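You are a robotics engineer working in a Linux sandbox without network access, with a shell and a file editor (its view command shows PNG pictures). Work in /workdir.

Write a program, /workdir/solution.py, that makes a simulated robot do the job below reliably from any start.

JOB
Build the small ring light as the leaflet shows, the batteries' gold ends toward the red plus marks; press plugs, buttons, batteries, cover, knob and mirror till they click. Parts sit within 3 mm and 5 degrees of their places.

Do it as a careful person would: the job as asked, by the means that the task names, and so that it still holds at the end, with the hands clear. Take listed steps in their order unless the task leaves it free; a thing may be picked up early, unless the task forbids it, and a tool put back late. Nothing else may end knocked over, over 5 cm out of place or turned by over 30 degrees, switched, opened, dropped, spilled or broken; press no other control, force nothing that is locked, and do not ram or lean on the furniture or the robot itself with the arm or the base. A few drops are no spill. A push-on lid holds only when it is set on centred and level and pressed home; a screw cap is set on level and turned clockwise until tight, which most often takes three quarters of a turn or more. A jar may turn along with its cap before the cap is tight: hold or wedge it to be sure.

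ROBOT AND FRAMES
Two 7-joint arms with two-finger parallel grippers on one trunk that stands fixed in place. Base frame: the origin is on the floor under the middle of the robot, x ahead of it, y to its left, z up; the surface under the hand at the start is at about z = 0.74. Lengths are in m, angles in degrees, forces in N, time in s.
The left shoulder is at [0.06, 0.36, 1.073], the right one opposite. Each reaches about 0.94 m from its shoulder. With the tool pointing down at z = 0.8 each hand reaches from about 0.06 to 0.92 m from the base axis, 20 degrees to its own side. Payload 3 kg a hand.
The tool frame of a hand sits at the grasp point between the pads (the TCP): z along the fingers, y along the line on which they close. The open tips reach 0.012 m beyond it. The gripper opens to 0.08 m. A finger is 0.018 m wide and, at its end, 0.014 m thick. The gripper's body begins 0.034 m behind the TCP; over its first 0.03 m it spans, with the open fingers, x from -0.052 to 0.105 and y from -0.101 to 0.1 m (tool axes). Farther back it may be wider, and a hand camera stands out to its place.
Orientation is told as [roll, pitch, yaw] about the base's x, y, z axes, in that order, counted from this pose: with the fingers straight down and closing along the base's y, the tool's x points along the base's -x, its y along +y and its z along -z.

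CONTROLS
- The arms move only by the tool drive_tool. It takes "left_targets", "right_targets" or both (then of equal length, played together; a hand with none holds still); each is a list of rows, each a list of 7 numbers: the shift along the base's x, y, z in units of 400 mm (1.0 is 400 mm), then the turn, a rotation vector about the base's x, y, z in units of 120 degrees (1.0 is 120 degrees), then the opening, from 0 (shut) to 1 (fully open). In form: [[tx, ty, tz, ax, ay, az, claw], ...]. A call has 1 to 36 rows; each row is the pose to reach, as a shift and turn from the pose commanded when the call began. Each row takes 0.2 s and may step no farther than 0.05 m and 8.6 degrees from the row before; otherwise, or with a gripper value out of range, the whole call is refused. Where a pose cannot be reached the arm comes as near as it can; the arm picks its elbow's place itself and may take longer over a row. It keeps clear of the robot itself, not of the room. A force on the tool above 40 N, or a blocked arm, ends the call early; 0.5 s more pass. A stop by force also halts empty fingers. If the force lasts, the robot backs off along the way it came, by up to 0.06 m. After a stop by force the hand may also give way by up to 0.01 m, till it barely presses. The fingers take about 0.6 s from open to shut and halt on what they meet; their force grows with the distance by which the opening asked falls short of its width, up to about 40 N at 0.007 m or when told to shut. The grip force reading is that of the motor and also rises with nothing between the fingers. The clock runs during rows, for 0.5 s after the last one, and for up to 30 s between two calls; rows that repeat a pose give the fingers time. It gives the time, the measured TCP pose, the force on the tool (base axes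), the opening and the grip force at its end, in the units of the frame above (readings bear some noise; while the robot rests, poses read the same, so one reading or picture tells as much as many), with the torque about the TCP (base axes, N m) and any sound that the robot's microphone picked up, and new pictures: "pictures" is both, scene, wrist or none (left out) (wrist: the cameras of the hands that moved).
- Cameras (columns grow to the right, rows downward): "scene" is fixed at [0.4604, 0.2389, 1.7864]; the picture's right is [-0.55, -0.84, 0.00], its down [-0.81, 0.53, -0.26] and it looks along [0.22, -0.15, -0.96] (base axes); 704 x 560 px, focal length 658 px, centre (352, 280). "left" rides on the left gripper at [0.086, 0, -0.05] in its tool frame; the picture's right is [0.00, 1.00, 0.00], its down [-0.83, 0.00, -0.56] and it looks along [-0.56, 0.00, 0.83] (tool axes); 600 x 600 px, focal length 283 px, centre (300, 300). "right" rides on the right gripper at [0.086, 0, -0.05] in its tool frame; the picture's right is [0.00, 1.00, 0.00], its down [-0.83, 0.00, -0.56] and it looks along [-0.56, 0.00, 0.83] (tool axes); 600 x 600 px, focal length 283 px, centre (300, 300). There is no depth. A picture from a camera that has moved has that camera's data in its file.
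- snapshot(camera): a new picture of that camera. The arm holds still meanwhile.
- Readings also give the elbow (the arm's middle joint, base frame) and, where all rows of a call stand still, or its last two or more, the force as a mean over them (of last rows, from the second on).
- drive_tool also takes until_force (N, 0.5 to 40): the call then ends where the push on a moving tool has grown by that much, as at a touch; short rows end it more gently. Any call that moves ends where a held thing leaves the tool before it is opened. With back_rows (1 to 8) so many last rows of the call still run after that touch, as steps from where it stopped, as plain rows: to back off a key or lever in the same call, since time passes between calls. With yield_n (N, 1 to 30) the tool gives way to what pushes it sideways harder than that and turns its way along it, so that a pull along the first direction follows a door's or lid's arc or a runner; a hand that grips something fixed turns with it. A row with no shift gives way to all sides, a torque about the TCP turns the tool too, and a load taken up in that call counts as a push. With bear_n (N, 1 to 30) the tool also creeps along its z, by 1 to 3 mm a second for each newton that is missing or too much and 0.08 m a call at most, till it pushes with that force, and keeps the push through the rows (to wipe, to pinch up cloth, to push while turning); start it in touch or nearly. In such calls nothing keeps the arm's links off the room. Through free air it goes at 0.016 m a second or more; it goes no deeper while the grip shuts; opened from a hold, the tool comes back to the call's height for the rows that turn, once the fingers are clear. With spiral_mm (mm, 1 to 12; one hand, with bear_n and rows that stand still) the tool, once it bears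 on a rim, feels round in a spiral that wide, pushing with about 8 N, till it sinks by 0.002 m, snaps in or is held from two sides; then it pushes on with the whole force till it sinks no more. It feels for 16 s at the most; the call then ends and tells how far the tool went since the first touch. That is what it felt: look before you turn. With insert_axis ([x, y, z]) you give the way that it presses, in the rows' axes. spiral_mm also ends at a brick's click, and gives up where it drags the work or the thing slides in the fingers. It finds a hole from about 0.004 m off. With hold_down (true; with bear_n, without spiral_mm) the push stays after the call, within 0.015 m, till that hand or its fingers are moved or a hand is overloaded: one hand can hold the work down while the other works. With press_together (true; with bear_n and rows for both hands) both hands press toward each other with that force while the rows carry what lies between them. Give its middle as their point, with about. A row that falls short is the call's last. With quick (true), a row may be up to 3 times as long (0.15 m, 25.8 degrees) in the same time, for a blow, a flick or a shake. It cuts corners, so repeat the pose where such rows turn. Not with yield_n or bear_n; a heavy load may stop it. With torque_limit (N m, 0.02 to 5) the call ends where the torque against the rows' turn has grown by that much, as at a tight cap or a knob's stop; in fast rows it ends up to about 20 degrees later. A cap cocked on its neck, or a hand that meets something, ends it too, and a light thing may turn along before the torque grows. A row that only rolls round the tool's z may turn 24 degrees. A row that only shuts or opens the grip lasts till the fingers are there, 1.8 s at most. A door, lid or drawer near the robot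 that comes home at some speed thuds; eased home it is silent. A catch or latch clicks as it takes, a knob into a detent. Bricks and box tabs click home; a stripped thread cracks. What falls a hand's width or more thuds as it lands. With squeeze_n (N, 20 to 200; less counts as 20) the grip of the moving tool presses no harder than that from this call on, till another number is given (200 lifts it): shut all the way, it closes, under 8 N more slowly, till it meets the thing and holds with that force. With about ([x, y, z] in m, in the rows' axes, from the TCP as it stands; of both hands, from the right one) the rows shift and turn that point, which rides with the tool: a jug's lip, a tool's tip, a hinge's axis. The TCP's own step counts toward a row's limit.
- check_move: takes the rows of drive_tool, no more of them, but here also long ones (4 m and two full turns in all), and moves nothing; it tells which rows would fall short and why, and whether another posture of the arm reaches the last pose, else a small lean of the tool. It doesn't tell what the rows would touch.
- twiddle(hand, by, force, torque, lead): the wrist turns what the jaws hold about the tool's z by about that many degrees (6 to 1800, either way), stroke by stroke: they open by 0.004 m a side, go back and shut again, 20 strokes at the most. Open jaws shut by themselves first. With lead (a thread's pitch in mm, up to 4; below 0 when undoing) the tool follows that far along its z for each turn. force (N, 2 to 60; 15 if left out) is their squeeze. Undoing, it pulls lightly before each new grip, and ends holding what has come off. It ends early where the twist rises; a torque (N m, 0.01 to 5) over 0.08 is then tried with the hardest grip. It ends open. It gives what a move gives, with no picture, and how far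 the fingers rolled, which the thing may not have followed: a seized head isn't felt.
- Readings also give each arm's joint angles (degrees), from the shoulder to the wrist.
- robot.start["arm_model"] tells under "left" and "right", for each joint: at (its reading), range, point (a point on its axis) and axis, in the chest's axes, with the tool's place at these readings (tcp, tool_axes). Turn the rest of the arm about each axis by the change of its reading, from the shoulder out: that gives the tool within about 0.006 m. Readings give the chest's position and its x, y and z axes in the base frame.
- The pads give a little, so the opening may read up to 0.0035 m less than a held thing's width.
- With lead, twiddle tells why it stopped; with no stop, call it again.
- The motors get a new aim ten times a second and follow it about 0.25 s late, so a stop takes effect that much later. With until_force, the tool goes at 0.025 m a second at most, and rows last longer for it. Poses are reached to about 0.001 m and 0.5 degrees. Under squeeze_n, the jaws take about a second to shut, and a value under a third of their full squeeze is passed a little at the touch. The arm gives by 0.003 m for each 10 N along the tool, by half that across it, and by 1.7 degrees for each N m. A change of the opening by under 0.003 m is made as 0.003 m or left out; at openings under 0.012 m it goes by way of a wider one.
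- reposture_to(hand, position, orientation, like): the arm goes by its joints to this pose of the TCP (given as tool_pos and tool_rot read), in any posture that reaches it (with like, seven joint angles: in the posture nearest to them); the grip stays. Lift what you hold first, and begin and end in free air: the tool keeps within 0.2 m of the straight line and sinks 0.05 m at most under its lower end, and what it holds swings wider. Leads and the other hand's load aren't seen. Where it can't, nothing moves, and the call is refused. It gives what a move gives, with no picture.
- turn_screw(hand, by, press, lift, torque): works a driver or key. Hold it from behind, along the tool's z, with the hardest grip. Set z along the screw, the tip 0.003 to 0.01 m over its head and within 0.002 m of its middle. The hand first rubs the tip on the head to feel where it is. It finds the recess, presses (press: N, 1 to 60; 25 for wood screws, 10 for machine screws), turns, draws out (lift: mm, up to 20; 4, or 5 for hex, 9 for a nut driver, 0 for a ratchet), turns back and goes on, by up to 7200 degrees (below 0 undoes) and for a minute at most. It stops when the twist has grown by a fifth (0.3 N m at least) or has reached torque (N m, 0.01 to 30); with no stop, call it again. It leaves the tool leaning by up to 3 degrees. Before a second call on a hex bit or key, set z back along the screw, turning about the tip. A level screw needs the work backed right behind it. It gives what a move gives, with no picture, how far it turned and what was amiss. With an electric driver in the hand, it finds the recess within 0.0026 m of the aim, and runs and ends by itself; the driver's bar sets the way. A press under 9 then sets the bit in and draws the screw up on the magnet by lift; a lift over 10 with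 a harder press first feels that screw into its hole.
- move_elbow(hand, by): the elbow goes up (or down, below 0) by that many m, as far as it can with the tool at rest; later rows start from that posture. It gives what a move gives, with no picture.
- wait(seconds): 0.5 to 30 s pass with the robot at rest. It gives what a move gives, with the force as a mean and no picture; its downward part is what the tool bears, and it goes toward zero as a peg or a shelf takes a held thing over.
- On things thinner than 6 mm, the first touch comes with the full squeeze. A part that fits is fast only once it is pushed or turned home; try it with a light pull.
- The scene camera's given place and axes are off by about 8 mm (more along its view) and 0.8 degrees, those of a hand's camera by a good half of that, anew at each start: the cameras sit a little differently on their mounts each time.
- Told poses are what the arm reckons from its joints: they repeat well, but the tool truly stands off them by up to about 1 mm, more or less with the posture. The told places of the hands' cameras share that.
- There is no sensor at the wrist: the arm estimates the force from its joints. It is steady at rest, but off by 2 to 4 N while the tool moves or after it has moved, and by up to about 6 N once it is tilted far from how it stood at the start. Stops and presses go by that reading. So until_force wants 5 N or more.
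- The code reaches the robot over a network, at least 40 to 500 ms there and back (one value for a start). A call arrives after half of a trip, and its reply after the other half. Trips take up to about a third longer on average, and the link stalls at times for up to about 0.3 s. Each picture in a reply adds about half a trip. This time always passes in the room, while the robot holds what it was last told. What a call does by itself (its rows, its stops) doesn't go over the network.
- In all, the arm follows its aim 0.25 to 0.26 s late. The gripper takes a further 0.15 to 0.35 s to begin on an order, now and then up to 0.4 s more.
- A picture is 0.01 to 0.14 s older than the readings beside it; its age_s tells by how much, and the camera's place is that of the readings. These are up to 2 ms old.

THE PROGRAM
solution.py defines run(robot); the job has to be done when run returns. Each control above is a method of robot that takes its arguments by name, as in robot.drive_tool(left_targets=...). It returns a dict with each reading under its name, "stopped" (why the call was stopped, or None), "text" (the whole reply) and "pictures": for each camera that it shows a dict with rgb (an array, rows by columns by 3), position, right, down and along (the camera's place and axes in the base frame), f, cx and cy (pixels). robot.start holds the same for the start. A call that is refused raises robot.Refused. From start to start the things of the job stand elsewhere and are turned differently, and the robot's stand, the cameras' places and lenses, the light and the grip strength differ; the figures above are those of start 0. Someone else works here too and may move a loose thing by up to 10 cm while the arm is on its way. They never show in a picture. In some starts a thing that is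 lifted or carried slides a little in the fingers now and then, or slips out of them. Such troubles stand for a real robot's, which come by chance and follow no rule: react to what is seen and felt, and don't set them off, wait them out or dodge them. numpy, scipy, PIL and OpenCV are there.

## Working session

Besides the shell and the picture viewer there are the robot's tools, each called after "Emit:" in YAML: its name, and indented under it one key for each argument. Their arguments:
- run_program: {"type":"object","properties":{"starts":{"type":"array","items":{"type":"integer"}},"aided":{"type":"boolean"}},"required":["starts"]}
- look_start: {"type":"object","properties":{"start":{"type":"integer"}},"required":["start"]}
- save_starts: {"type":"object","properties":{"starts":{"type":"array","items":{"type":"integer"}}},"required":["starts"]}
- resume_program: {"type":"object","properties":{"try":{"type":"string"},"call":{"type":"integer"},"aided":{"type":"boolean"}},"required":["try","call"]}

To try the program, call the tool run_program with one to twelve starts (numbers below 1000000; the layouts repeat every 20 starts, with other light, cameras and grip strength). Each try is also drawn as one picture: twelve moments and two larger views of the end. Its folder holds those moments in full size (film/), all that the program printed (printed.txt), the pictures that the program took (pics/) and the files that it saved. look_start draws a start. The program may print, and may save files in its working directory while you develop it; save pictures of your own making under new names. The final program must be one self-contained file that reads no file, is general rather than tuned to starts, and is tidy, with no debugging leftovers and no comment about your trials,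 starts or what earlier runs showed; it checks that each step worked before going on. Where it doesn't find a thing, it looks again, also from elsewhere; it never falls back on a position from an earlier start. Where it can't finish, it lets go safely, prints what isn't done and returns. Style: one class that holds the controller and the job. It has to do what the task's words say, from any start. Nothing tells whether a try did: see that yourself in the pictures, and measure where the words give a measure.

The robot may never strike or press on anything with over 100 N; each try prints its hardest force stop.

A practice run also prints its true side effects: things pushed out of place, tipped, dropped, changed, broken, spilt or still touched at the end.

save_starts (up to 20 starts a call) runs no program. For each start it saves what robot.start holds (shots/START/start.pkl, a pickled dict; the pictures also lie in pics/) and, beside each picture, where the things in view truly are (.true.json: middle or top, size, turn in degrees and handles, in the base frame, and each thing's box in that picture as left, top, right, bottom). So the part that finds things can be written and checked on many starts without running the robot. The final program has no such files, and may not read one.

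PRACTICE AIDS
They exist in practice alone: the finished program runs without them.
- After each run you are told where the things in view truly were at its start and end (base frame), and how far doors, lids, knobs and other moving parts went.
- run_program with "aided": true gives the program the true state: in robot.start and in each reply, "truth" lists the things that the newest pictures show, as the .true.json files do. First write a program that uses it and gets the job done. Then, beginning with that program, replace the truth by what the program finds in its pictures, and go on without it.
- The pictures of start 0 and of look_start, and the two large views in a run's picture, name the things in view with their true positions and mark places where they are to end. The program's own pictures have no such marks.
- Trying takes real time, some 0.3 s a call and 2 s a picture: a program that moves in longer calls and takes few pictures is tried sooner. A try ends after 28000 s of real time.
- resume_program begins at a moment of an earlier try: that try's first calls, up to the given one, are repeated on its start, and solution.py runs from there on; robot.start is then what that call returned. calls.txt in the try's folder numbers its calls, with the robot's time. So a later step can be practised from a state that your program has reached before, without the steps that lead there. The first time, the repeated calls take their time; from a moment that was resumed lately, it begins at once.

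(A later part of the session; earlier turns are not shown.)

```bash
cd /workdir; cat src/p3_find.py src/p4_move.py
```

```text
    # ---------------------------------------------------------------- searching pictures

    def take_white(self, view):
        """Takes the colour of the table top, the brightest of the wide plain surfaces, as white."""
        rgb = view.rgb[::4, ::4].reshape(-1, 3) + 1
        red, blue = np.log(rgb[:, [0, 2]] / rgb[:, [1]]).T
        plain = rgb[(abs(red - 0.08) < 0.12) & (abs(blue + 0.1) < 0.1)]
        self.white[view.hand] = np.median(plain[plain[:, 1] >= np.median(plain[:, 1])], 0)

    def tints(self, view):
        """Returns a function that reads the tint and the roughness of the picture at points in the room."""
        level = np.log((view.rgb + 4) / (self.white[view.hand] + 4)).astype(np.float32)
        rough = np.hypot(*np.gradient(cv2.GaussianBlur(level[..., 1], (0, 0), 0.8)))
        image = np.dstack([level[..., 0] - level[..., 1], level[..., 2] - level[..., 1], level.max(2), rough])
        for _, piece in hand_shape(view.gap):
            hull = cv2.convexHull(self.project(view, moved(view.tool, piece))[0].astype(np.int32))
            cv2.fillConvexPoly(image, hull, (9, 9, 9, 9))

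        def read(spots, height):
            points = np.dstack([spots, np.broadcast_to(height, spots.shape[:2])])
            return cv2.remap(image, self.project(view, points)[0].astype(np.float32), None, cv2.INTER_LINEAR,
                             borderValue=(9, 9, 9, 9))
        return read

    def rim_of(self, kind):
        """Some points on the outline of a thing seen from above, with their directions and colours."""
        view = Record(hand="above", tool=pose(z=1e4), f=2e4, centre=np.array([400, 400]), rgb=np.empty((800, 800)))
        points, _, normal, colours = self.outline(view, SHAPES[kind], np.eye(4), [])
        on_rim = np.isin(colours, THINGS[kind].colours)
        points, normal, colours = points[on_rim], normal[on_rim] * (1, -1), colours[on_rim]
        lever = np.c_[normal, (points[:, 0] * normal[:, 1] - points[:, 1] * normal[:, 0]) * (THINGS[kind].period > 0)]
        weight = np.cumsum(np.sum(lever @ np.linalg.pinv(lever.T @ lever) * lever, 1))  # ends and corners tell most
        chosen = np.searchsorted(weight, (np.arange(64) + 0.5) / 64 * weight[-1])
        return points[chosen], np.degrees(np.arctan2(normal[chosen, 1], normal[chosen, 0])), colours[chosen]

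    def guesses(self, view, kind, around, radius):
        """Yields the poses within a square round a point at which a thing's outline shows, best first."""
        thing, (points, directions, colours), read = THINGS[kind], self.rim_of(kind), self.tints(view)
        half, margin = int(radius / CELL), int(np.linalg.norm(points[:, :2], axis=1).max() / CELL) + 2
        span = slice(-half - margin, half + margin + 1)
        spots = around[:2] + CELL * np.stack(np.mgrid[span, span], -1)
        camera = (view.tool @ self.mount[view.hand])[:3, 3]
        away = spots - camera[:2]
        aside = np.clip(np.hypot(np.linalg.norm(away, axis=2), camera[2] - around[2]) / 150, 1.5, 4)[..., None]
        evidence = {}
        for sector in range(16):
            normal = polar(1, sector * 22.5)
            height = around[2] + np.where(away @ normal > 0, thing.high, thing.low)
            inner, outer = read(spots - aside * normal, height), read(spots + aside * normal, height)
            contrast = np.clip(np.linalg.norm((inner - outer)[..., :3] * (2, 2, 1), axis=2) / 0.2 - 0.2, 0, 1)
            for colour in thing.colours:
                edges = likeness(inner, colour) * contrast * (outer[..., 3] < 1)
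                evidence[colour, sector] = cv2.dilate(edges.astype(np.float32), np.ones((3, 3))) * 0.8 + edges * 0.2
        size = 2 * half + 1
        best, best_yaw = np.zeros((2, size, size), np.float32)
        for yaw in range(0, max(thing.period, 1), 5):
            shifts = np.round(moved(pose(yaw=yaw), points)[:, :2] / CELL).astype(int) + margin
            sectors = np.round((directions + yaw) / 22.5).astype(int) % 16
            score = np.zeros_like(best)
            for (i, j), sector, colour in zip(shifts, sectors, colours):
                score += evidence[colour, sector][i:i + size, j:j + size]
            best_yaw[score > best] = yaw
            best = np.maximum(best, score)
        for _ in range(8):
            i, j = np.unravel_index(np.argmax(best), best.shape)
            if best[i, j] < 0.45 * len(points):
                return
            yield pose(*spots[i + margin, j + margin], around[2], best_yaw[i, j]), best[i, j] / len(points)
            cv2.circle(best, (int(j), int(i)), 7, 0, -1)

    def find(self, view, kind, around, radius, known=(), doubt=0):
        """The things of a kind that a picture shows round a point, apart from known ones; best first."""
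        found = []
        for guess, score in self.guesses(view, kind, around, radius):
            if any(self.covers(view, other, guess[:3, 3]) for other in [*known, *found]):
                continue
            thing = self.fit([view], kind, guess, (4, 4, 3 if kind == "housing" else 0.7, 0, 0, 4), (4, 2.5, 1.5))
            sight = (view.tool @ self.mount[view.hand] - guess)[:3, 3]
            thing.merit, thing.sight = score + thing.support, sight / sight[2]
            if thing.merit > 1.3 - doubt and (score > 0.72 - doubt or kind == "housing"):
                found.append(thing)
        return sorted(found, key=lambda thing: -thing.merit)

    def covers(self, view, thing, point):
        """Whether a point falls on a thing in a picture."""
        pixel = tuple(self.project(view, point + (0, 0, 3))[0])
        hulls = [cv2.convexHull(self.project(view, moved(thing.pose, piece))[0].astype(np.float32))
                 for _, piece in SHAPES[thing.kind]]
        return any(cv2.pointPolygonTest(hull, pixel, True) > -4 for hull in hulls)

    def note_parts(self, view, kinds, around, rise=0, doubt=0):
        """Adds the loose parts that a picture shows round a point to those that are known."""
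        seated = [Record(kind=seat.kind, pose=self.housing @ seat.pose) for seat in self.seats if seat.filled]
        for kind in filter(self.missing, kinds):
            alike = [other for other in self.loose + seated if PARTS[other.kind].colours == PARTS[kind].colours]
            middle = np.r_[around[:2], self.table + TRAY_FLOOR + PARTS[kind].stand + rise]
            found = [part for part in self.find(view, kind, middle, 190, alike, doubt)
                     if self.fixed[cells(part.pose[:3, 3])] <= TRAY_RIM]
            self.loose += found[:self.missing(kind)]

    def find_trays(self, views):
        """The trays' outlines as rectangles, each from the first of the pictures that shows all of it."""
        trays = []
        for view in views:
            green = depth_in(likeness(self.tints(view)(GRID, self.table + TRAY_RIM), "rim") > 0.5) > 3
            count, labels = cv2.connectedComponents(green.astype(np.uint8))
            for label in np.nonzero(np.bincount(labels.ravel(), green.ravel(), count) > 5000)[0]:
                middle, size, turn = cv2.minAreaRect(GRID[labels == label].astype(np.float32))
                new = all(np.linalg.norm(np.subtract(middle, other[0])) > 150 for other in trays)
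                if new and 250 < min(size) and max(size) < 300 and np.linalg.norm(middle - self.housing[:2, 3]) < 500:
                    trays.append((middle, np.add(size, 4), turn))
        return trays

    def chart_table(self, views):
        """Charts the free table top, the trays, and the leaflet that leans behind them."""
        def rectangle(tray, extra):
            return cv2.boxPoints((tray[0], tray[1] + 2 * extra, tray[2]))

        trays = self.find_trays(views)
        plain, green = np.zeros((2, *GRID.shape[:2]), np.uint8)
        for view in views:
            tint = self.tints(view)(GRID, self.table)
            plain |= depth_in((likeness(tint, "table") > 0.5) & (tint[..., 3] < 0.05)) > 2
            green |= likeness(tint, "tray") > 0.5
        for tray in trays:
            stamp(plain, rectangle(tray, 30), 1)
        stamp(plain, moved(self.housing, np.r_[disc(104, 0, 0), box(-197, 0, -60, 60, 0, 0)]), 1)
        _, labels = cv2.connectedComponents((depth_in(plain) > 10).astype(np.uint8))
        top = depth_in(labels != labels[cells(self.housing[:3, 3])]) <= 10
        beyond = GRID[..., 0] > moved(self.housing, (-46, 0, 0))[0]
        behind = wide_part(~wide_part(~np.maximum.accumulate(beyond & ~top), 30), 80)
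        self.fixed = np.cumsum(behind, 0, np.float32) * CELL * LEAFLET_SLOPE
        self.ground = np.where(wide_part(top, 300) & ~behind, 0, -1).astype(np.float32)
        for tray in trays:
            stamp(self.fixed, rectangle(tray, 0), TRAY_RIM)
            stamp(self.fixed, rectangle(tray, -4), TRAY_FLOOR)
            stamp(self.ground, rectangle(tray, 0), -1)
        self.ground[(self.fixed == np.float32(TRAY_FLOOR)) & (green > 0)] = TRAY_FLOOR
        self.tops = self.fixed

    # ---------------------------------------------------------------- moving

    def measured(self, hand):
        return pose(*np.multiply(self.reply[hand + "_tool_pos"], 1000), *self.reply[hand + "_tool_rot"][::-1])

    def gap(self, hand):
        return self.reply[hand + "_finger_gap"] * 1000

    def force(self, hand):
        return np.array(self.reply[hand + "_ft_force"])

    def move(self, hand, goal, opening=None, rest=0, **options):
        """Moves a hand along a straight line and keeps it there for some more rows."""
        if opening is not None:
            self.opening[hand] = min(opening, 80)
        frames = path(hand, self.aim[hand], goal) + [goal] * rest
        while frames:
            start, leg, frames = self.aim[hand], frames[:22], frames[22:]
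            rows = [[*(frame - start)[:3, 3] / 400,
                     *Rotation.from_matrix(frame[:3, :3] @ start[:3, :3].T).as_rotvec(degrees=True) / 120,
                     self.opening[hand] / 80] for frame in leg]
            self.reply = self.robot.drive_tool(**{hand + "_targets": np.array(rows).tolist()}, **options)
            self.clicked |= "snap" in str(self.reply.get("heard"))
            if self.reply["stopped"] or "out of reach" in self.reply["text"]:
                self.aim[hand] = self.measured(hand)
                raise RuntimeError(f"the {hand} hand did not arrive: {self.reply['stopped'] or 'out of reach'}")
            self.aim[hand] = leg[-1]

    def settle(self, hand, goal):
        """Takes out what is left between a hand and its goal."""
        self.aim[hand] = self.measured(hand)
        self.move(hand, goal, rest=1)

    def above(self, frame):
        """The frame at the height at which a hand travels; a leaning hand needs more."""
        return at_height(frame, self.table + CARRY + slant(frame) / 3)

    def rise(self, hand):
        if self.aim[hand][2, 3] < self.above(self.aim[hand])[2, 3] - 5:
            self.move(hand, self.above(self.aim[hand]))

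    def park(self, hand):
        """Draws a hand back, with the elbow straight above the arm and so clear of any wall."""
        if np.linalg.norm(self.aim[hand] - PARKED[hand]) < 3:
            return
        self.rise(hand)
        self.move(hand, at_height(pose(-30) @ self.aim[hand], max(self.aim[hand][2, 3], self.table + 170)))
        try:
            self.reply = self.robot.reposture_to(hand=hand, position=(PARKED[hand][:3, 3] / 1000).tolist(),
                                                 orientation=[0, 0, 0], like=PARKED_JOINTS)
            self.aim[hand] = self.measured(hand)
        except self.robot.Refused:
            self.sweep(hand, PARKED[hand], 80)

    def swivel(self, hand):
        """How far an elbow stands out to the side of its arm."""
        elbow = np.multiply(self.reply[hand + "_elbow"], 1000) - SHOULDERS[hand]
        return abs(elbow[:2] @ polar(1, bearing(hand, self.aim[hand][:3, 3]) + 90))

    def sweep(self, hand, goal, opening):
        """Moves through the air, drawing back on the way where the leaflet is near."""
        if min(self.headroom(frame) for frame in path(hand, self.aim[hand], goal)) < 5:
            for via in (self.aim[hand], goal):
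                self.move(hand, pose(-70) @ via)
        self.move(hand, goal, opening, rest=1)

    def travel(self, hand, goal, opening=None):
        """Brings a hand to a place above the things, with the other one out of the way."""
        if self.headroom(goal) < 5:
            raise RuntimeError("the leaflet is in the way")
        for other in SIDES:
            if other != hand:
                self.park(other)
        if self.swivel(hand) > 65 and not self.held:
            self.park(hand)
        self.rise(hand)
        self.sweep(hand, goal, opening)

    def look(self, hand):
        self.move(hand, self.aim[hand], pictures="wrist")
        return self.make_view(hand, self.reply)

    def look_at(self, hand, point, height, turn=0):
        """Takes a picture of a point on the table, with the hand at a given height and turned aside."""
        yaw, shoulder = bearing(hand, point) + turn, SHOULDERS[hand][:2]
        arm = point[:2] - polar(0.6 * height - 56, yaw) - shoulder
        spot = shoulder + arm * min(1, (REACH - 15) / np.linalg.norm(arm))
        self.travel(hand, pose(*spot, self.table + height, yaw), None if self.held else 80)
        return self.look(hand)

    def lower(self, hand, goal, start, snug=0, most=5):
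        """Feels its way down from a height above the goal; only the last, snug part may take force.

        It goes one step past a click. Returns how far above the goal the hand stopped.
        """
        self.move(hand, pose(z=start + 2) @ goal, rest=1)
        self.settle(hand, pose(z=start) @ goal)
        idle, home, self.clicked = self.force(hand), False, False
        while True:
            push, off = self.force(hand) - idle, (self.measured(hand) - goal)[:3, 3]
            if home or off[2] < -2.5 or push[2] > (most if off[2] < snug + 1.5 else 6):
                break
            home = self.clicked
            aside = 0.08 * push[:2] if push[2] > 3 else -0.5 * off[:2]
            down = 3 if push[2] < 2 and off[2] > snug + 5 else 1.5
            self.move(hand, pose(*aside, -down) @ self.aim[hand], rest=1)
        self.move(hand, at_height(self.aim[hand], self.measured(hand)[2, 3]))
        return off[2]

    # ---------------------------------------------------------------- planning

    def open_seats(self, kind=None):
        return [seat for seat in self.seats if not seat.filled and kind in (None, seat.kind)]

    def lying_about(self, kind):
        return [part for part in self.loose if part.kind == kind]

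    def missing(self, kind):
        """How many of the parts of a kind are neither in their seats nor at a known place."""
        return len(self.open_seats(kind)) - len(self.lying_about(kind))

    def headroom(self, frame):
        """How far the gripper's body stays above the leaflet, the trays and the things."""
        points = moved(frame, BODY)
        return np.min(points[:, 2] - self.table - self.tops[cells(points)])

    def heights(self, leaving_out=None):
        """A chart of how high things stand on the table, without the thing at a given pose."""
        things = [thing for thing in [*self.loose, Record(kind="housing", pose=self.housing)]
                  if thing.pose is not leaving_out]
        pieces = [moved(thing.pose, piece) for thing in things for _, piece in self.shape_of(thing.kind)]
        chart = np.zeros_like(self.fixed)
        for piece in sorted(pieces, key=lambda piece: piece[:, 2].max()):
            stamp(chart, piece, piece[:, 2].max() - self.table)
        return np.maximum(chart, self.fixed)

    def finger_room(self, kind, frame):
        """A chart of the distance to whatever is in the way of fingertips that take a thing at a pose."""
        tips = (level_poses(kind, frame)[0] @ THINGS[kind].grip)[2, 3] - 12
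        return depth_in(self.heights(frame) < tips - 0.5 - self.table)

    def effort(self, hand, frame, gap=0, room=None):
        """How awkward a frame is for a hand; infinite where it can't be there."""
        arm = moved(frame, (0, 0, 207)) - SHOULDERS[hand]
        along = arm @ frame[:3, 2]
        span = np.hypot(along, np.sqrt(arm @ arm - along ** 2) - 88)
        turn = wrapped(heading(frame) - bearing(hand, frame[:3, 3]) + 45 * SIDES[hand])
        if span > (706 if room is None else 710) or abs(turn) > 155 or self.headroom(frame) < 8:
            return np.inf
        cost = abs(turn - 45 * SIDES[hand]) / 90 + max(span - 690, 0) / 10 + max(-SIDES[hand] * frame[1, 3], 0) / 100
        if room is not None:
            clear = room[cells(moved(frame, finger_points(gap)))]
            cost += max(5 - clear.min(), 0) + 3 * np.sum(clear == 0)
            cost += 25 * sum(np.linalg.norm((frame - other)[:3, 3]) < 8 and abs(frame[:3, 1] @ other[:3, 1]) > 0.95
                             for other in self.failed_grasps)
        return cost

    def way_to_take(self, hand, part, grip, room):
        """The least effort for taking a part with a grip, and the part's level pose that goes with it."""
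        return min(((self.effort(hand, lying @ grip, PARTS[part.kind].gap + 2, room), lying)
                    for lying in level_poses(part.kind, part.pose)), key=lambda way: way[0])

    def way_to_seat(self, hand, seat, grip, housing=None):
        """The least effort for filling a seat with a grip, and the part's pose on the housing."""
        housing = self.housing if housing is None else housing
        poses = [seat.pose @ pose(yaw=turn) for turn in range(0, 360, PARTS[seat.kind].turn)]
        return min(((self.effort(hand, housing @ seated @ grip), seated) for seated in poses), key=lambda way: way[0])

    @staticmethod
    def grips(kind, makeshift=False):
        """Ways to hold a part. Makeshift ones reach farther, but serve only to bring it nearer."""
        grip = PARTS[kind].grip
        grips = [grip, grip @ pose(yaw=180)] if PARTS[kind].period == 360 else [grip]
        if not makeshift:
            return grips
        if kind == "diffuser":
            return [pose(-66) @ pose(yaw=turn) @ pose(66) @ grip for grip in grips for turn in (22, -22, 45, -45)]
        lift = 0.09 if kind == "board" else -0.04  # a leaning finger has to stay above a board's lamps
        return [grip @ pose(z=lift * lean, pitch=-lean) for grip in grips for lean in (7, 14)]

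    def direct_effort(self, part, seat, room):
        return min(self.way_to_take(hand, part, grip, room)[0] + self.way_to_seat(hand, seat, grip)[0]
                   for hand in SIDES for grip in self.grips(part.kind))

    def plan(self, kind):
        """Chooses the next part and its seat, and the hand and the grip to take it with."""
        seats, parts = self.open_seats(kind), self.lying_about(kind)
        rooms = [self.finger_room(kind, part.pose) for part in parts]
        costs = np.minimum([[self.direct_effort(part, seat, room) for seat in seats]
                            for part, room in zip(parts, rooms)], 1000)
        places = moved(self.housing, [seat.pose[:3, 3] for seat in seats])
        in_the_way = [np.linalg.norm(part.pose[:3, 3] - places, axis=1).min() < 90 for part in parts]
        i, j = min(zip(*linear_sum_assignment(costs)), key=lambda pair: (not in_the_way[pair[0]], costs[pair]))
        part, seat, plans = parts[i], seats[j], []
        for makeshift in (False, True):
            for hand in SIDES:
                for grip in self.grips(kind, makeshift):
                    cost, lying = self.way_to_take(hand, part, grip, rooms[i])
                    onward = 40 if makeshift else min(self.way_to_seat(hand, seat, grip)[0], 30)
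                    plans.append(Record(cost=cost + onward, part=part, seat=seat, hand=hand, grip=grip,
                                        lying=lying, makeshift=makeshift))
        best = min(plans, key=lambda plan: plan.cost)
        if best.cost == np.inf:
            raise RuntimeError(f"no hand reaches the {kind}")
        return best

    def free_spot(self, held):
        """A pose on free ground for the held part, from which a hand can take it on to its seat."""
        kind = held.seat.kind
        room = depth_in((self.ground >= 0) & (self.heights() < self.ground + 1))
        spots, outline = GRID[::5, ::5][room[::5, ::5] > 12], corners_of(SHAPES[kind])
        outline = np.r_[outline, (outline + np.roll(outline, 1, 0)) / 2, [(0, 0, 0)]]
        stretch = np.max([np.linalg.norm(spots - SHOULDERS[hand][:2], axis=1) for hand in SIDES
                          if hand == held.hand or min(self.way_to_seat(hand, held.seat, grip)[0]
                                                      for grip in self.grips(kind)) < np.inf], 0)
        choices = []
        for yaw in range(0, PARTS[kind].period or 180, 30):
            clear = room[cells(spots[:, None] + moved(pose(yaw=yaw), outline)[:, :2])].min(1)
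            penalty = np.maximum(stretch - 700, 0) / 20 + np.maximum(26 - clear, 0) / 3 + stretch / 1000
            choices += [(penalty[i], *spots[i], yaw) for i in np.argsort(np.where(clear > 6, penalty, np.inf))[:8]
                        if clear[i] > 6]
        best, least = None, np.inf
        for penalty, x, y, yaw in choices:
            part = Record(kind=kind, pose=pose(x, y, self.table + self.ground[cells(np.array([x, y]))], yaw))
            cost, lying = self.way_to_take(held.hand, part, held.grip, room)
            cost += penalty
            if cost < least:
                cost += min(self.direct_effort(part, held.seat, room), 500)
            if cost < least:
                best, least = lying, cost
        if best is None:
            raise RuntimeError(f"there is no free spot for the {kind}")
        return best

    def better_place(self):
        """The pose of the housing that brings its open seats best within reach, with little sliding."""
        shifts = np.mgrid[-200:41:10, -150:151:10].reshape(2, -1).T
        turns = np.unique([0] + [turn for turn in (-24, -12, 12, 24)
                                 if abs(wrapped(heading(self.housing) + turn - self.first_heading)) < 26])
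        slides = np.array([(*shift, turn) for turn in turns for shift in shifts])

        def spots(points, share=1):
            x, y = (np.asarray(points) @ self.housing[:3, :3].T)[:, :2].T
            angle = np.degrees(np.arctan2(y, x)) + share * slides[:, 2:]
            return polar(np.hypot(x, y), angle) + self.housing[:2, 3] + share * slides[:, None, :2]

        moving = slides.any(1)
        cost = 60 * moving + np.linalg.norm(slides * (1, 1, 2), axis=1)
        handle = np.array([(x, y, 0) for x in (-176, -145, -115) for y in (-37, 37)])
        for ground, radius, wanted in ((self.heights(self.housing) < 1, 100, 8), (self.ground == 0, 82, 4)):
            room, outline = depth_in(ground), np.r_[disc(radius, 0, 0)[:36], handle]
            wanted = np.minimum(room[cells(moved(self.housing, outline))] - 2, wanted)
            for share in (0.25, 0.5, 0.75, 1):
                cost[(room[cells(spots(outline, share))] < wanted).any(1)] = np.inf
        for seat in self.open_seats():
            near, direct = np.zeros((2, len(slides)), bool)
            for shoulder in SHOULDERS.values():
                within = np.linalg.norm(spots([seat.pose[:3, 3]])[:, 0] - shoulder[:2], axis=1) < REACH - 10 * moving
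                near |= within
                direct |= within & all(np.linalg.norm(part.pose[:2, 3] - shoulder[:2]) < REACH + 50
                                       for part in self.lying_about(seat.kind))
            cost += 50 * ~direct + 1000 * ~near
        seats = self.open_seats(self.open_seats()[0].kind)
        for x, y, turn in slides[np.argsort(cost)[:min(np.isfinite(cost).sum(), 500)]]:
            housing = pose(x, y) @ self.housing @ pose(yaw=turn)
            if all(any(self.way_to_seat(hand, seat, grip, housing)[0] < np.inf
                       for hand in SIDES for grip in self.grips(seat.kind)) for seat in seats):
                return housing
        return self.housing
```

```bash
cd /workdir; cat src/p5_job.py
```

```text
    # ---------------------------------------------------------------- finding things

    def survey(self):
        """Finds the housing, how the cameras sit, the layout of the table and the parts."""
        views, found = [], []
        for hand, side in SIDES.items():
            self.travel(hand, pose(400, 150 * side, 1050), 80)
            views.append(self.look(hand))
            self.take_white(views[-1])
            found += self.find(views[-1], "housing", np.array([680, 0, self.table]), 300)
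        if not found:
            self.search_housing(np.array([680, 0]))
        else:
            self.housing = max(found, key=lambda thing: thing.merit).pose
        over_trays = []
        for hand in ("right", "left"):
            middle = moved(self.housing, (-46, 0, 0))
            self.travel(hand, pose(middle[0] - 110, middle[1] + 250 * SIDES[hand], 980), 80)
            over_trays.append(self.look(hand))
            views += self.calibrate(hand)
        self.chart_table(over_trays + views)
        self.read_plus_marks(views[-5:])
        self.loose = []
        for view in over_trays:
            self.note_parts(view, PARTS, moved(view.tool, (100, 40 * SIDES[view.hand], 0)))
        for part in self.loose:
            for rest in RESTS.get(part.kind, ()):
                stamp(self.fixed, moved(part.pose, rest), moved(part.pose, rest)[:, 2].max() - self.table)
        self.first_heading = heading(self.housing)

    def calibrate(self, hand):
        """Looks at the housing from several sides to learn how the hand's camera sits."""
        middle = moved(self.housing, (-23, 0, 0))
        views = [self.look_at(hand, middle, height, turn)
                 for height, turn in ((170, -25), (75, -50), (75, 0), (75, 50), (170, 25))]
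        self.rough_mount(hand, views)
        guess = self.find(views[-1], "housing", self.housing[:3, 3], 110)
        housing, support = self.adjust_mount(hand, views, at_height(guess[0].pose if guess else self.housing, TABLE))
        if support < 0.5:
            self.mount[hand] = LENS
            raise RuntimeError("the pictures of the housing do not agree")
        self.housing, self.table = housing, (self.table + housing[2, 3]) / 2
        return views

    def read_plus_marks(self, views):
        """Turns each battery's seat so that the gold end lies toward the red mark."""
        for seat in self.open_seats("battery"):
            spots = moved(self.housing @ seat.pose, [[(0, y, 0) for y in np.arange(5, 12) * side] for side in (-1, 1)])
            tints = [self.tints(view)(spots[..., :2], self.table + 5.7) for view in views]
            at_gold, at_blue = np.sum([likeness(tint, "red").sum(1) for tint in tints], 0)
            if at_blue > at_gold + 2:
                seat.pose = seat.pose @ pose(yaw=180)

    def viewpoints(self, near):
        """Yields pictures and the points they show: first round a point, then all over the table."""
        middle = np.array([620, 0]) if self.housing is None else moved(self.housing, (-46, 0, 0))[:2]
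        tour = [(near, 170, 0), (near, 170, 45), (near, 110, -45)]
        tour += [(middle + (x, y), height, 0) for x, height in ((-10, 240), (-90, 150), (70, 150)) for y in (290, 0, -290)]
        for point, height, turn in tour:
            hand = self.held.hand if self.held else min(SIDES, key=lambda h: np.linalg.norm(point - SHOULDERS[h][:2]))
            yield self.look_at(hand, point, height, turn), point

    def search_housing(self, near):
        for view, point in self.viewpoints(near):
            found = self.find(view, "housing", np.r_[point, self.table], 200)
            if found:
                self.housing = at_height(found[0].pose, self.table)
                return
        raise RuntimeError("the housing is nowhere to be seen")

    def search_part(self, kind):
        """Looks for the missing parts of a kind. One that fell may lie on other things, and match less well."""
        for doubt in (0, 0.3) if kind in self.fallen else (0,):
            for view, point in self.viewpoints(self.last_seen.get(kind, self.housing[:2, 3])):
                for rise in (0, 14):
                    self.note_parts(view, [kind], point, rise, doubt)
                if not self.missing(kind):
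                    return
        if not self.lying_about(kind):
            raise RuntimeError(f"a {kind} is nowhere to be seen")

    def track_housing(self, view):
        """Corrects the housing's pose from a close picture; returns how far it had shifted."""
        hiders = [(SHAPES[self.held.seat.kind], view.tool @ np.linalg.inv(self.held.grip))] if self.held else []
        seen = self.refit([view], "housing", at_height(self.housing, self.table), (8, 8, 1, 0, 0, 4),
                          (1.5, 1.5, 0.7, 0, 0, 1), hiders=hiders)
        if seen.support < 0.45:
            self.search_housing(self.housing[:2, 3])
            raise RuntimeError("the housing was not where it had been")
        shift, self.housing = np.linalg.norm(seen.step[[0, 1, 5]]), seen.pose
        return shift

    def track_part(self, views, part):
        """Measures a loose part from close pictures; it may lie higher or lower along its line of sight."""
        axes, long = part.pose[:3, :3], PARTS[part.kind].period > 0
        starts = [np.r_[part.sight @ axes * rise, 0, 0, 0] for rise in (0, -7, 7, 14, 21)]
        if part.kind in ("board", "diffuser"):
            starts += [(66 * (np.cos(a) - 1), 66 * np.sin(a), 0, 0, 0, np.degrees(a)) for a in (0.14, -0.14)]
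        seen = self.refit(views, part.kind, part.pose, (8, 8, 10, 5 * long, 5 * long, 6), (4, 4, 0.6, 0, 0, 4),
                          starts, axes=axes)
        if part.kind in self.fallen:
            seen = self.refit_fallen(views, part, seen)
        self.last_seen[part.kind] = part.pose[:2, 3]
        if seen.support < 0.5:
            self.loose = [other for other in self.loose if other is not part]
            raise RuntimeError(f"the {part.kind} was not where it had been")
        part.pose = seen.pose

    def refit_fallen(self, views, part, seen):
        """Improves on a fit where a part lies askew on other things, on its side or upside down."""
        kind, half = part.kind, PARTS[part.kind].high / 2
        if seen.support < 0.8:
            centre = pose(*moved(part.pose, (0, 0, half)), heading(part.pose))
            tilts = [(0, 0), *polar(90 if kind in TUMBLERS else 14, np.arange(0, 360, 45))]
            frames = [nudged(centre, np.r_[part.sight * rise, tilt, 0]) @ pose(z=-half)
                      for rise in (-7, 0, 7, 14, 21) for tilt in tilts]
            best = max((self.fit(views, kind, frame, (8, 8, 8, 20, 20, 8), (12, 8, 5, 3, 2, 1.5), axes=frame[:3, :3])
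                        for frame in frames), key=lambda fit: fit.support)
            seen = best if best.support > max(seen.support + 0.08, 0.6) else seen
        if kind in TUMBLERS and sum(self.wrong_way_up(view, seen) for view in views) > 0:
            seen.pose = seen.pose @ pose(z=2 * half, roll=180)
        return seen

    def wrong_way_up(self, view, part):
        """How much a picture speaks for a round part's top and underside having been mistaken."""
        sight = (np.linalg.inv(part.pose) @ view.tool @ self.mount[view.hand])[:3, 3]
        facing = sight[2] / np.linalg.norm(sight)
        level = PARTS[part.kind].high * (facing > 0)
        points = moved(part.pose, [disc(radius, level, level, sides=6) for radius in (1.5, 6.5)])
        middle, ring = np.median(self.tints(view)(points[..., :2], points[..., 2]), 1)
        underside = likeness(ring, "gold") > 0.5 if part.kind == "plug" else middle[2] < ring[2] - 0.4
        return facing if underside else -facing

    def track_held(self, view):
        """Measures how the part sits between the fingers."""
        held = self.held
        starts = [(x, 0, z, 0, pitch, 0) for x, z, pitch in
                  ((0, 0, 0), (0, -3, 0), (0, -6, 0), (0, 3, 0), (4, 0, 0), (-4, 0, 0), (0, 0, 7), (0, 0, -7))]
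        seen = self.refit([view], held.seat.kind, view.tool @ np.linalg.inv(held.grip), (4, 0.6, 5, 1, 8, 4),
                          (1, 0.3, 0.3, 0.3, 0.5, 1), starts, axes=view.tool[:3, :3])
        if seen.support > 0.35:
            held.grip = np.linalg.inv(seen.pose) @ view.tool

    # ---------------------------------------------------------------- handling

    def grasp(self, hand, frame, gap, slack=2.5):
        """Goes down round a thing and takes hold of it, at most some slack short of the frame."""
        self.move(hand, at_height(frame, max(self.table + CARRY - 15, frame[2, 3] + 18)), rest=1)
        with suppress(RuntimeError):
            self.move(hand, frame, rest=2, until_force=12)
        short = self.measured(hand)[2, 3] - frame[2, 3]
        if short > slack:
            raise RuntimeError("a finger landed on something")
        self.move(hand, frame if short < 2.5 else pose(z=short + 1) @ frame, 0, rest=3)
        if abs(self.gap(hand) - gap) > 1.5:
            raise RuntimeError(f"the fingers closed to {self.gap(hand):.1f} mm instead of {gap} mm")

    @contextmanager
    def trying(self, frame):
        """If what is done within goes amiss, later plans shun this frame of the hand."""
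        self.failed_grasps.append(frame)
        yield
        self.failed_grasps.pop()

    def let_go(self, hand, opening):
        self.held = None
        self.move(hand, self.aim[hand], opening, rest=2)
        self.rise(hand)

    def bring_housing_near(self):
        """Slides the housing by its ring to where the hands reach its seats."""
        goal = self.better_place()
        if np.allclose(goal, self.housing):
            return
        known, room = THINGS["housing"], self.finger_room("housing", self.housing)
        grips = [pose(yaw=side * angle) @ known.grip @ pose(yaw=flip)
                 for angle in (40, 60, 80) for side in (1, -1) for flip in (0, 180)]
        cost, hand, grip = min(((self.effort(hand, self.housing @ grip, known.release, room)
                                 + self.effort(hand, goal @ grip), hand, grip) for hand in SIDES for grip in grips),
                               key=lambda way: way[0])
        if cost == np.inf:
            raise RuntimeError("no hand reaches the housing")
        self.travel(hand, self.above(self.housing @ grip), known.release)
        if self.track_housing(self.look(hand)) > 15:
            raise RuntimeError("the housing was not where it had been")
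        with self.trying(self.housing @ grip):
            self.grasp(hand, self.housing @ grip, known.gap)
        try:
            self.move(hand, at_height(goal @ grip, self.aim[hand][2, 3]), rest=1, until_force=15)
        finally:
            frame = self.measured(hand) @ np.linalg.inv(grip)
            self.housing = pose(*frame[:2, 3], self.table, heading(frame))
        self.let_go(hand, known.release)
        self.track_housing(self.look(hand))

    def pick(self, plan):
        """Looks at a part from close by and takes it, unless it lies otherwise than the plan had it."""
        part, hand, known = plan.part, plan.hand, PARTS[plan.part.kind]
        above, views = self.above(plan.lying @ plan.grip), []
        aside = min((pose(-8) @ above @ pose(y=y) for y in (45, -45)), key=lambda frame: self.effort(hand, frame))
        for frame in (aside, above):
            self.travel(hand, frame, known.gap + MARGIN)
            views.append(self.look(hand))
        with self.trying(plan.lying @ plan.grip):
            self.track_part(views, part)
        lying = max(level_poses(part.kind, part.pose), key=lambda frame: frame[:3, 0] @ plan.lying[:3, 0])
        frame, room = lying @ plan.grip, self.finger_room(part.kind, part.pose)
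        cost, x, y = min((self.effort(hand, frame @ pose(x, y), known.gap + MARGIN, room) + abs(x) + abs(y) / 4, x, y)
                         for x in (0, 2.5, -2.5) for y in (0, 2, -2))
        shift, turn = (lying - plan.lying)[:3, 3], wrapped(heading(lying) - heading(plan.lying))
        if cost == np.inf or np.linalg.norm(shift * (1, 1, 3)) > 12 or abs(turn) > 25:
            return
        with self.trying(frame):
            self.grasp(hand, frame @ pose(x, y), known.gap, 8 if slant(part.pose) > 35 else 2.5)
        self.loose = [other for other in self.loose if other is not part]
        self.held = Record(hand=hand, seat=plan.seat, grip=leaning_grip(part, plan.grip @ pose(x), frame),
                           makeshift=plan.makeshift, tries=0)
        self.rise(hand)

    def check_hold(self):
        """Notes that the part is lost if it is no longer between the fingers."""
        held = self.held
        if held and self.gap(held.hand) < PARTS[held.seat.kind].gap - 4:
            self.last_seen[held.seat.kind] = self.measured(held.hand)[:2, 3]
            self.fallen.add(held.seat.kind)
            self.held = None
        return self.held is not None

    def set_down(self):
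        """Puts the held part on free ground, to be taken anew; one that topples has to be found again."""
        held, lying = self.held, self.free_spot(self.held)
        kind, topples = held.seat.kind, held.seat.kind in TUMBLERS and slant(held.grip) > 25
        self.travel(held.hand, self.above(lying @ held.grip))
        if not topples:
            self.track_held(self.look(held.hand))
        self.lower(held.hand, lying @ held.grip, 6, most=3)
        self.last_seen[kind] = lying[:2, 3]
        if not topples:
            self.loose.append(Record(kind=kind, pose=lying, sight=np.array([0, 0, 1])))
        self.let_go(held.hand, PARTS[kind].gap + MARGIN)

    def set_down_here(self):
        """Lowers the held part onto whatever is below it and lets go."""
        hand, grip = self.held.hand, self.held.grip
        self.lower(hand, at_height(self.aim[hand], self.table + grip[2, 3]), CARRY - 20, most=3)
        self.let_go(hand, self.gap(hand) + MARGIN)

    def place(self):
        """Puts the held part into its seat, or down where another grip can get it there."""
        held, hand, seat, known = self.held, self.held.hand, self.held.seat, PARTS[self.held.seat.kind]
        cost, seated = self.way_to_seat(hand, seat, held.grip)
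        if cost == np.inf or held.makeshift or held.tries > 2 or slant(held.grip) > 12:
            return self.set_down()
        self.travel(hand, self.above(self.housing @ seated @ held.grip))
        view = self.look(hand)
        if not self.check_hold():
            raise RuntimeError(f"the {seat.kind} slipped out")
        self.track_held(view)
        if self.track_housing(view) > 8 or slant(held.grip) > 12:
            return
        held.tries += 1
        goal = self.housing @ seated @ held.grip
        crowded = seat.kind == "battery" and len(self.open_seats("battery")) == 1
        depth = 10 if crowded else known.snug  # a finger lands on the other battery
        start = max(HOUSING_TOP - seat.pose[2, 3], depth + 3)
        for offset in [(0, 0), *polar(0.4 + 0.7 * held.tries, np.arange(0, 360, 60) + 30 * held.tries)]:
            short = self.lower(hand, pose(*offset) @ goal, start, known.snug, 27 if known.snug else 4)
            if self.clicked or short < depth + 1.5:
                break
            start = short + 3
        else:
            raise RuntimeError(f"the {seat.kind} does not go into its seat")
        self.let_go(hand, known.release)
        if known.snug and not self.clicked:
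            self.press_home(hand, seat, seated)
        seat.filled = self.clicked if known.snug else self.lies_in(hand, seat)
        if not seat.filled:
            self.last_seen[seat.kind] = goal[:2, 3]
            raise RuntimeError(f"the {seat.kind} is not home")

    def press_home(self, hand, seat, seated):
        """Presses on a part with the fingertips till it clicks."""
        top = self.housing @ seated @ pose(z=corners_of(SHAPES[seat.kind])[:, 2].max() + 12)
        goal = pose(*top[:3, 3], heading(self.aim[hand]))
        self.move(hand, self.above(goal), 9.5 if seat.kind == "plug" else 0, rest=3)
        self.lower(hand, goal, 14, 10, 36)
        self.rise(hand)

    def lies_in(self, hand, seat):
        """Whether a picture shows a part level in its seat."""
        view = self.look(hand)
        housing = self.fit([view], "housing", self.housing, (2, 2, 0.7, 0, 0, 1), (5, 3, 2, 1.5),
                           [(SHAPES[seat.kind], self.housing @ seat.pose)])
        seen = self.fit([view], seat.kind, housing.pose @ seat.pose, (2, 2, 2, 2, 2, 2), (5, 3, 2, 1.5))
        return seen.support > 0.3 and np.linalg.norm(seen.step[:3]) < 3 and np.linalg.norm(seen.step[3:]) < 4

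    # ---------------------------------------------------------------- the job

    def advance(self):
        """Does the next small step of the job."""
        if self.first_heading is None:
            return self.survey()
        kind = self.open_seats()[0].kind
        self.tops = np.maximum(self.fixed, self.heights() - 4)
        if self.check_hold():
            return self.place()
        if self.missing(kind):
            self.search_part(kind)
        self.bring_housing_near()
        self.pick(self.plan(kind))

    def get_clear(self):
        """Lifts the hands off the work, without anything but the part that is being carried."""
        self.check_hold()
        for hand in SIDES:
            if self.opening[hand] == 0 and not (self.held and self.held.hand == hand) and self.gap(hand) > 3:
                self.move(hand, self.aim[hand], self.gap(hand) + MARGIN, rest=2)
            self.rise(hand)

    def attempt(self, *steps):
        """Does some steps in turn; returns whether they all went through."""
        try:
            for step in steps:
                step()
        except (RuntimeError, ValueError, cv2.error, self.robot.Refused) as trouble:
            print(f"Trouble: {trouble}.")
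            return False
        return True

    def build(self):
        patience = PATIENCE
        while self.open_seats() and patience > 0:
            left = len(self.open_seats())
            self.attempt(self.get_clear, self.advance)
            patience = PATIENCE if len(self.open_seats()) < left else patience - 1
        for way in (self.set_down, self.set_down_here):
            if self.attempt(self.get_clear) and self.held:
                self.attempt(way)
        for hand in SIDES:
            self.attempt(lambda: self.park(hand))
        missing = [seat.kind for seat in self.open_seats()]
        print("Not done: " + ", ".join(missing) + "." if missing else "The ring light is built.")


def run(robot):
    RingLightBuilder(robot).build()
```

```bash
cd /workdir; ls runs | tail -12; cat dev/tail.py dev/drop.py; cat lg.sh; d=$(ls -d runs/023*88*); echo $d; grep -n -i "trouble\|thud\|drop" $d/printed.txt | cut -c1-200 | tail -50
```

```text
022_start81
022_start91
022_start92
022_start95
023_start101
023_start112
023_start44
023_start85
023_start88
023_start91
023_start92
023_start95


# ---- development logging
import pickle as _pk, time as _tm, sys as _sys, traceback as _tb
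np.set_printoptions(precision=2, suppress=True, linewidth=220)
_LOG = open("log.txt", "w", buffering=1)
def _p(*a): print(*a, file=_LOG)
def _f(F): return f"[{F[0,3]:.1f} {F[1,3]:.1f} {F[2,3]:.1f} y{heading(F):.1f} s{slant(F):.1f}]"
class Dev(RingLightBuilder):
    n = 0; low = False
    def look(self, hand):
        v = super().look(hand); self.n += 1
        st = {k: getattr(self, k) for k in ("mount", "white", "table", "housing", "seats", "loose", "held", "first_heading", "fallen")}
        _pk.dump((self.reply, st), open(f"v{self.n:03d}.pkl", "wb"))
        _p(f"  look v{self.n:03d} {hand} {_f(v.tool)} t={self.reply['time_s']} from {_sys._getframe(1).f_code.co_name} q={self.reply[hand+'_joint angles']}")
        return v
    def chart_table(self, views):
        super().chart_table(views); _pk.dump((self.fixed, self.ground), open("chart.pkl", "wb"))
    def adjust_mount(self, hand, views, housing):
        r = super().adjust_mount(hand, views, housing); _p("  mount", hand, _f(housing), _f(r[0]), round(r[1], 2)); return r
    def refit(self, views, kind, frame, *a, **k):
        r = super().refit(views, kind, frame, *a, **k); _p(f"    refit {kind} in {_sys._getframe(1).f_code.co_name} {_f(r.pose)} step {r.step} sup {r.support:.2f}"); return r
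    def fit(self, views, kind, frame, *a, **k):
        r = super().fit(views, kind, frame, *a, **k)
        if _sys._getframe(1).f_code.co_name not in ("refit", "find", "<genexpr>"): _p(f"    fit {kind} {_f(r.pose)} step {r.step} sup {r.support:.2f}")
        return r
    def refit_fallen(self, *a):
        r = super().refit_fallen(*a); _p(f"    FALLEN {_f(r.pose)} up {r.pose[:3,2]} sup {r.support:.2f}"); return r
    def find(self, view, kind, *a, **k):
        r = super().find(view, kind, *a, **k)
        if r: _p(f"    find {kind}", *[f"{_f(t.pose)} {t.merit:.2f}" for t in r])
        return r
    def plan(self, kind):
        t = _tm.time(); r = super().plan(kind); _p(f"PLAN {kind} {r.hand} cost {r.cost:.1f} at {_f(r.lying @ r.grip)} makeshift {r.makeshift} cpu {_tm.time()-t:.1f}"); return r
    def better_place(self, *a):
        r = super().better_place(*a)
        if not np.allclose(r, self.housing): _p("SLIDE", _f(self.housing), _f(r))
        return r
    def free_spot(self, held):
        t = _tm.time(); r = super().free_spot(held); _p(f"SPOT {_f(r)} hand {_f(r @ held.grip)} cpu {_tm.time()-t:.1f}"); return r
    def move(self, hand, goal, *a, **k):
        super().move(hand, goal, *a, **k)
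        if self.low is not False:
            o = (self.measured(hand) - self.low)[:3, 3]; F = self.force(hand)
            self.tr.append(f"{o[2]:.1f}({o[0]:.1f},{o[1]:.1f})F{F[2]:.0f}" + (f"/{F[0]:.0f},{F[1]:.0f}" if F[2] > 6 else "") + ("*" + str(self.reply["heard"]) if self.reply.get("heard") else ""))
        elif self.reply.get("heard"): _p("    heard", self.reply["heard"], "in", _sys._getframe(1).f_code.co_name)
    def lower(self, hand, goal, *a, **k):
        self.low, self.tr = goal, []
        try: r = super().lower(hand, goal, *a, **k)
        finally: self.low = False; _p("    lower", _f(goal), " ".join(self.tr))
        _p("    ->", self.clicked, round(float(r), 1), "gap", round(self.gap(hand), 1)); return r
    def park(self, hand):
        t = self.reply["time_s"]; w = self.swivel(hand); super().park(hand)
        if self.reply["time_s"] > t: _p(f"    park {hand} swivel {w:.0f} -> {self.swivel(hand):.0f} q={self.reply[hand+'_joint angles']}")
    def grasp(self, hand, frame, *a):
        try: super().grasp(hand, frame, *a)
        finally: _p(f"    grasp off {(self.measured(hand)-frame)[:3,3]} gap {self.gap(hand):.1f} F {self.force(hand)} grip {self.reply[hand+'_finger_force']}")
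    def attempt(self, *steps):
        try:
            for step in steps: step()
        except (RuntimeError, self.robot.Refused) as t:
            w = ">".join(f.name for f in _tb.extract_tb(t.__traceback__)[1:])
            _p("TROUBLE", t, w); print("T:", str(t)[:70]); return False
        return True
def run(robot):
    Dev(robot).build(); _p("END")

# ---- development: emulated slip-outs
PATIENCE = 12
class Dropper(Dev):
    rng = None; chance = 0.2
    def sweep(self, hand, goal, opening):
        if self.rng is None: self.rng = np.random.default_rng(int(abs(self.robot.start["pictures"]["scene"]["position"][0]) * 1e5) + int(self.robot.start["pictures"]["scene"]["rgb"].sum()) % 1000)
        if self.held and not self.held.tries and _sys._getframe(2).f_code.co_name == "place" and self.rng.random() < self.chance and self.held.seat.kind + str(len(self.open_seats())) not in self.__dict__.setdefault("done", set()):
            self.done.add(self.held.seat.kind + str(len(self.open_seats())))
            frames = path(hand, self.aim[hand], goal)[:19]; near = [i for i, f in enumerate(frames) if np.linalg.norm(f[:2, 3] - moved(self.housing, (-30, 0, 0))[:2]) < 125] or [len(frames) - 1]; k = self.rng.choice(near); start = self.aim[hand]
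            frames = (frames + [frames[-1]] * 3)[:k + 3]; wide = (PARTS[self.held.seat.kind].gap + 5) / 80
            rows = [[*(f - start)[:3, 3] / 400, *Rotation.from_matrix(f[:3, :3] @ start[:3, :3].T).as_rotvec(degrees=True) / 120, wide * (i >= k)] for i, f in enumerate(frames)]
            self.reply = self.robot.drive_tool(**{hand + "_targets": np.array(rows).tolist()}); self.aim[hand] = self.measured(hand)
            self.move(hand, self.aim[hand], wide * 80, rest=2); self.move(hand, self.aim[hand], 0, rest=3)
            _p("DROP", self.held.seat.kind, _f(frames[k]), _f(self.aim[hand]), "in housing", moved(np.linalg.inv(self.housing), self.aim[hand][:3, 3])[:2], "gap", self.gap(hand))
            raise RuntimeError("DROP " + self.held.seat.kind)
        super().sweep(hand, goal, opening)
def run(robot):
    Dropper(robot).build(); _p("END")
#!/bin/bash
# lg.sh RUN FROM TO : compact log
sed 's/ q=.*//; s/np.float64//' /workdir/runs/$1/log.txt | awk -v a=$2 -v b=$3 '/look v/{n=substr($2,2)+0} n>=a && n<=b' | python3 -c "
import sys,re
for l in sys.stdin:
    l=l.rstrip()
    if l.startswith('    lower'):
        h,t=l.split('] ',1); t=t.split(' '); l=h+'] ..'+' '.join([x for i,x in enumerate(t) if i>len(t)-4 or not re.search(r'F-?[012]$',x)])
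    print(re.sub(r' +',' ',l))
"
runs/023_start88
3:T: DROP battery
```

```bash
cd /workdir; ./lg.sh 023_start88 1 999 | grep -n "DROP" ; ./lg.sh 023_start88 1 999 | awk '/DROP battery/{f=1} f' | cut -c1-220 | head -120; tail -5 runs/023_start88/calls.txt
```

```text
224:DROP battery [490.7 49.3 801.8 y-94.1 s0.0] [490.6 48.3 801.9 y-94.1 s0.2] in housing [-103.01 -1.04] gap 0.0
225:TROUBLE DROP battery advance>place>travel>sweep
DROP battery [490.7 49.3 801.8 y-94.1 s0.0] [490.6 48.3 801.9 y-94.1 s0.2] in housing [-103.01 -1.04] gap 0.0
TROUBLE DROP battery advance>place>travel>sweep
 look v068 left [453.4 75.8 909.7 y-36.1 s0.3] t=632.2 from look_at
 look v069 left [445.0 41.1 909.6 y8.9 s0.2] t=636.9 from look_at
 find battery [497.2 62.0 747.2 y-17.6 s0.0] 1.41
PLAN battery left cost 60.5 at [497.2 62.0 764.2 y-107.6 s0.0] makeshift False cpu 0.0
 look v070 left [446.4 75.7 801.5 y-107.5 s0.5] t=642.5 from pick
 look v071 left [496.8 62.3 801.7 y-107.5 s0.4] t=644.8 from pick
 refit battery in track_part [482.3 60.1 768.0 y-18.4 s4.1] step [-13.55 -6.35 20.83 4.1 -0. -0.78] sup 0.28
 FALLEN [482.3 60.1 768.0 y-18.4 s4.1] up [-0.02 -0.07 1. ] sup 0.28
TROUBLE the battery was not where it had been advance>pick>track_part
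 look v072 left [459.0 88.5 909.7 y-34.4 s0.3] t=651.5 from look_at
 look v073 left [452.0 54.0 909.7 y10.7 s0.4] t=655.7 from look_at
 find battery [486.9 57.6 761.2 y-19.5 s0.0] 1.37
PLAN battery left cost 1.5 at [486.9 57.6 778.2 y-109.5 s0.0] makeshift False cpu 0.0
 look v074 left [436.2 72.8 802.0 y-109.3 s0.4] t=662.3 from pick
 look v075 left [486.9 57.8 801.5 y-109.3 s0.4] t=664.4 from pick
 refit battery in track_part [485.0 54.4 761.1 y-19.0 s3.1] step [-0.71 -3.65 -0.12 3.15 -0. 0.5 ] sup 0.16
 FALLEN [485.0 54.4 761.1 y-19.0 s3.1] up [-0.02 -0.05 1. ] sup 0.16
TROUBLE the battery was not where it had been advance>pick>track_part
 look v076 left [449.1 84.7 909.4 y-35.4 s0.2] t=671.4 from look_at
 look v077 left [441.4 50.5 909.7 y9.9 s0.3] t=675.9 from look_at
 find battery [498.5 59.5 747.2 y-9.4 s0.0] 1.32
PLAN battery left cost 85.4 at [498.5 59.5 764.2 y-99.4 s0.0] makeshift False cpu 0.1
 look v078 left [446.2 66.7 801.9 y-99.3 s0.3] t=681.5 from pick
 look v079 left [498.4 59.6 801.8 y-99.4 s0.3] t=683.7 from pick
 refit battery in track_part [485.6 59.5 766.9 y-9.7 s6.5] step [-12.71 -2.14 19.73 6.47 -0. -0.26] sup 0.28
 FALLEN [493.0 64.2 759.2 y3.3 s39.1] up [-0.38 -0.5 0.78] sup 0.77
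PLAN battery left cost 81.2 at [491.1 61.7 773.5 y-86.7 s0.0] makeshift False cpu 0.0
 look v080 left [438.7 59.8 801.7 y-86.6 s0.3] t=688.7 from pick
 look v081 left [491.4 61.9 801.8 y-86.7 s0.3] t=690.8 from pick
 refit battery in track_part [493.0 64.5 759.3 y3.2 s39.1] step [-0.08 0.27 -0.07 0. 0. -0.14] sup 0.80
 FALLEN [493.0 64.5 759.3 y3.2 s39.1] up [-0.38 -0.5 0.78] sup 0.80
 grasp off [-0.1 -0.37 4.63] gap 13.2 F [ 0.8 -1.3 4.1] grip 36.1
SPOT [400.0 -20.0 739.8 y30.0 s0.0] hand [398.7 -17.8 762.4 y-60.0 s25.0] cpu 1.5
 look v082 left [398.8 -17.2 810.2 y-60.2 s24.9] t=700.8 from set_down
 refit battery in track_held [399.9 -19.0 789.6 y29.4 s9.4] step [ 0.42 0.13 1.92 -0.04 9.22 -0.43] sup 0.92
 lower [397.2 -15.4 759.9 y-59.6 s34.2] ..9.4(1.5,-0.7)F3
TROUBLE the left hand did not arrive: out of reach advance>place>set_down>lower>lower>settle>move>move
TROUBLE there is no free spot for the battery advance>place>set_down>free_spot>free_spot
TROUBLE there is no free spot for the battery advance>place>set_down>free_spot>free_spot
TROUBLE there is no free spot for the battery advance>place>set_down>free_spot>free_spot
TROUBLE there is no free spot for the battery advance>place>set_down>free_spot>free_spot
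TROUBLE there is no free spot for the battery advance>place>set_down>free_spot>free_spot
TROUBLE there is no free spot for the battery set_down>free_spot>free_spot
 lower [398.6 -16.1 759.9 y-59.7 s32.8] ..41.9(0.2,-0.5)F3 39.1(0.1,-0.6)F3 36.1(0.2,-0.6)F4 32.7(-0.8,0.2)F3 30.2(0.3,0.8)F3 27.3(0.9,-0.1)F4 23.6(-0.5,0.1)F4 20.8(0.0,-0.6)F3 17.9(-0.4,0.1)F4 15.1(0.6,-0.3)F3 8.4(-0.1,
TROUBLE the left hand did not arrive: out of reach set_down_here>lower>lower>move>move
 heard thud in sweep
 park left swivel 76 -> 237
END
530 732.3 s drive_tool
531 733.1 s drive_tool
532 734.1 s drive_tool
533 735.5 s drive_tool
534 739.6 s drive_tool
```

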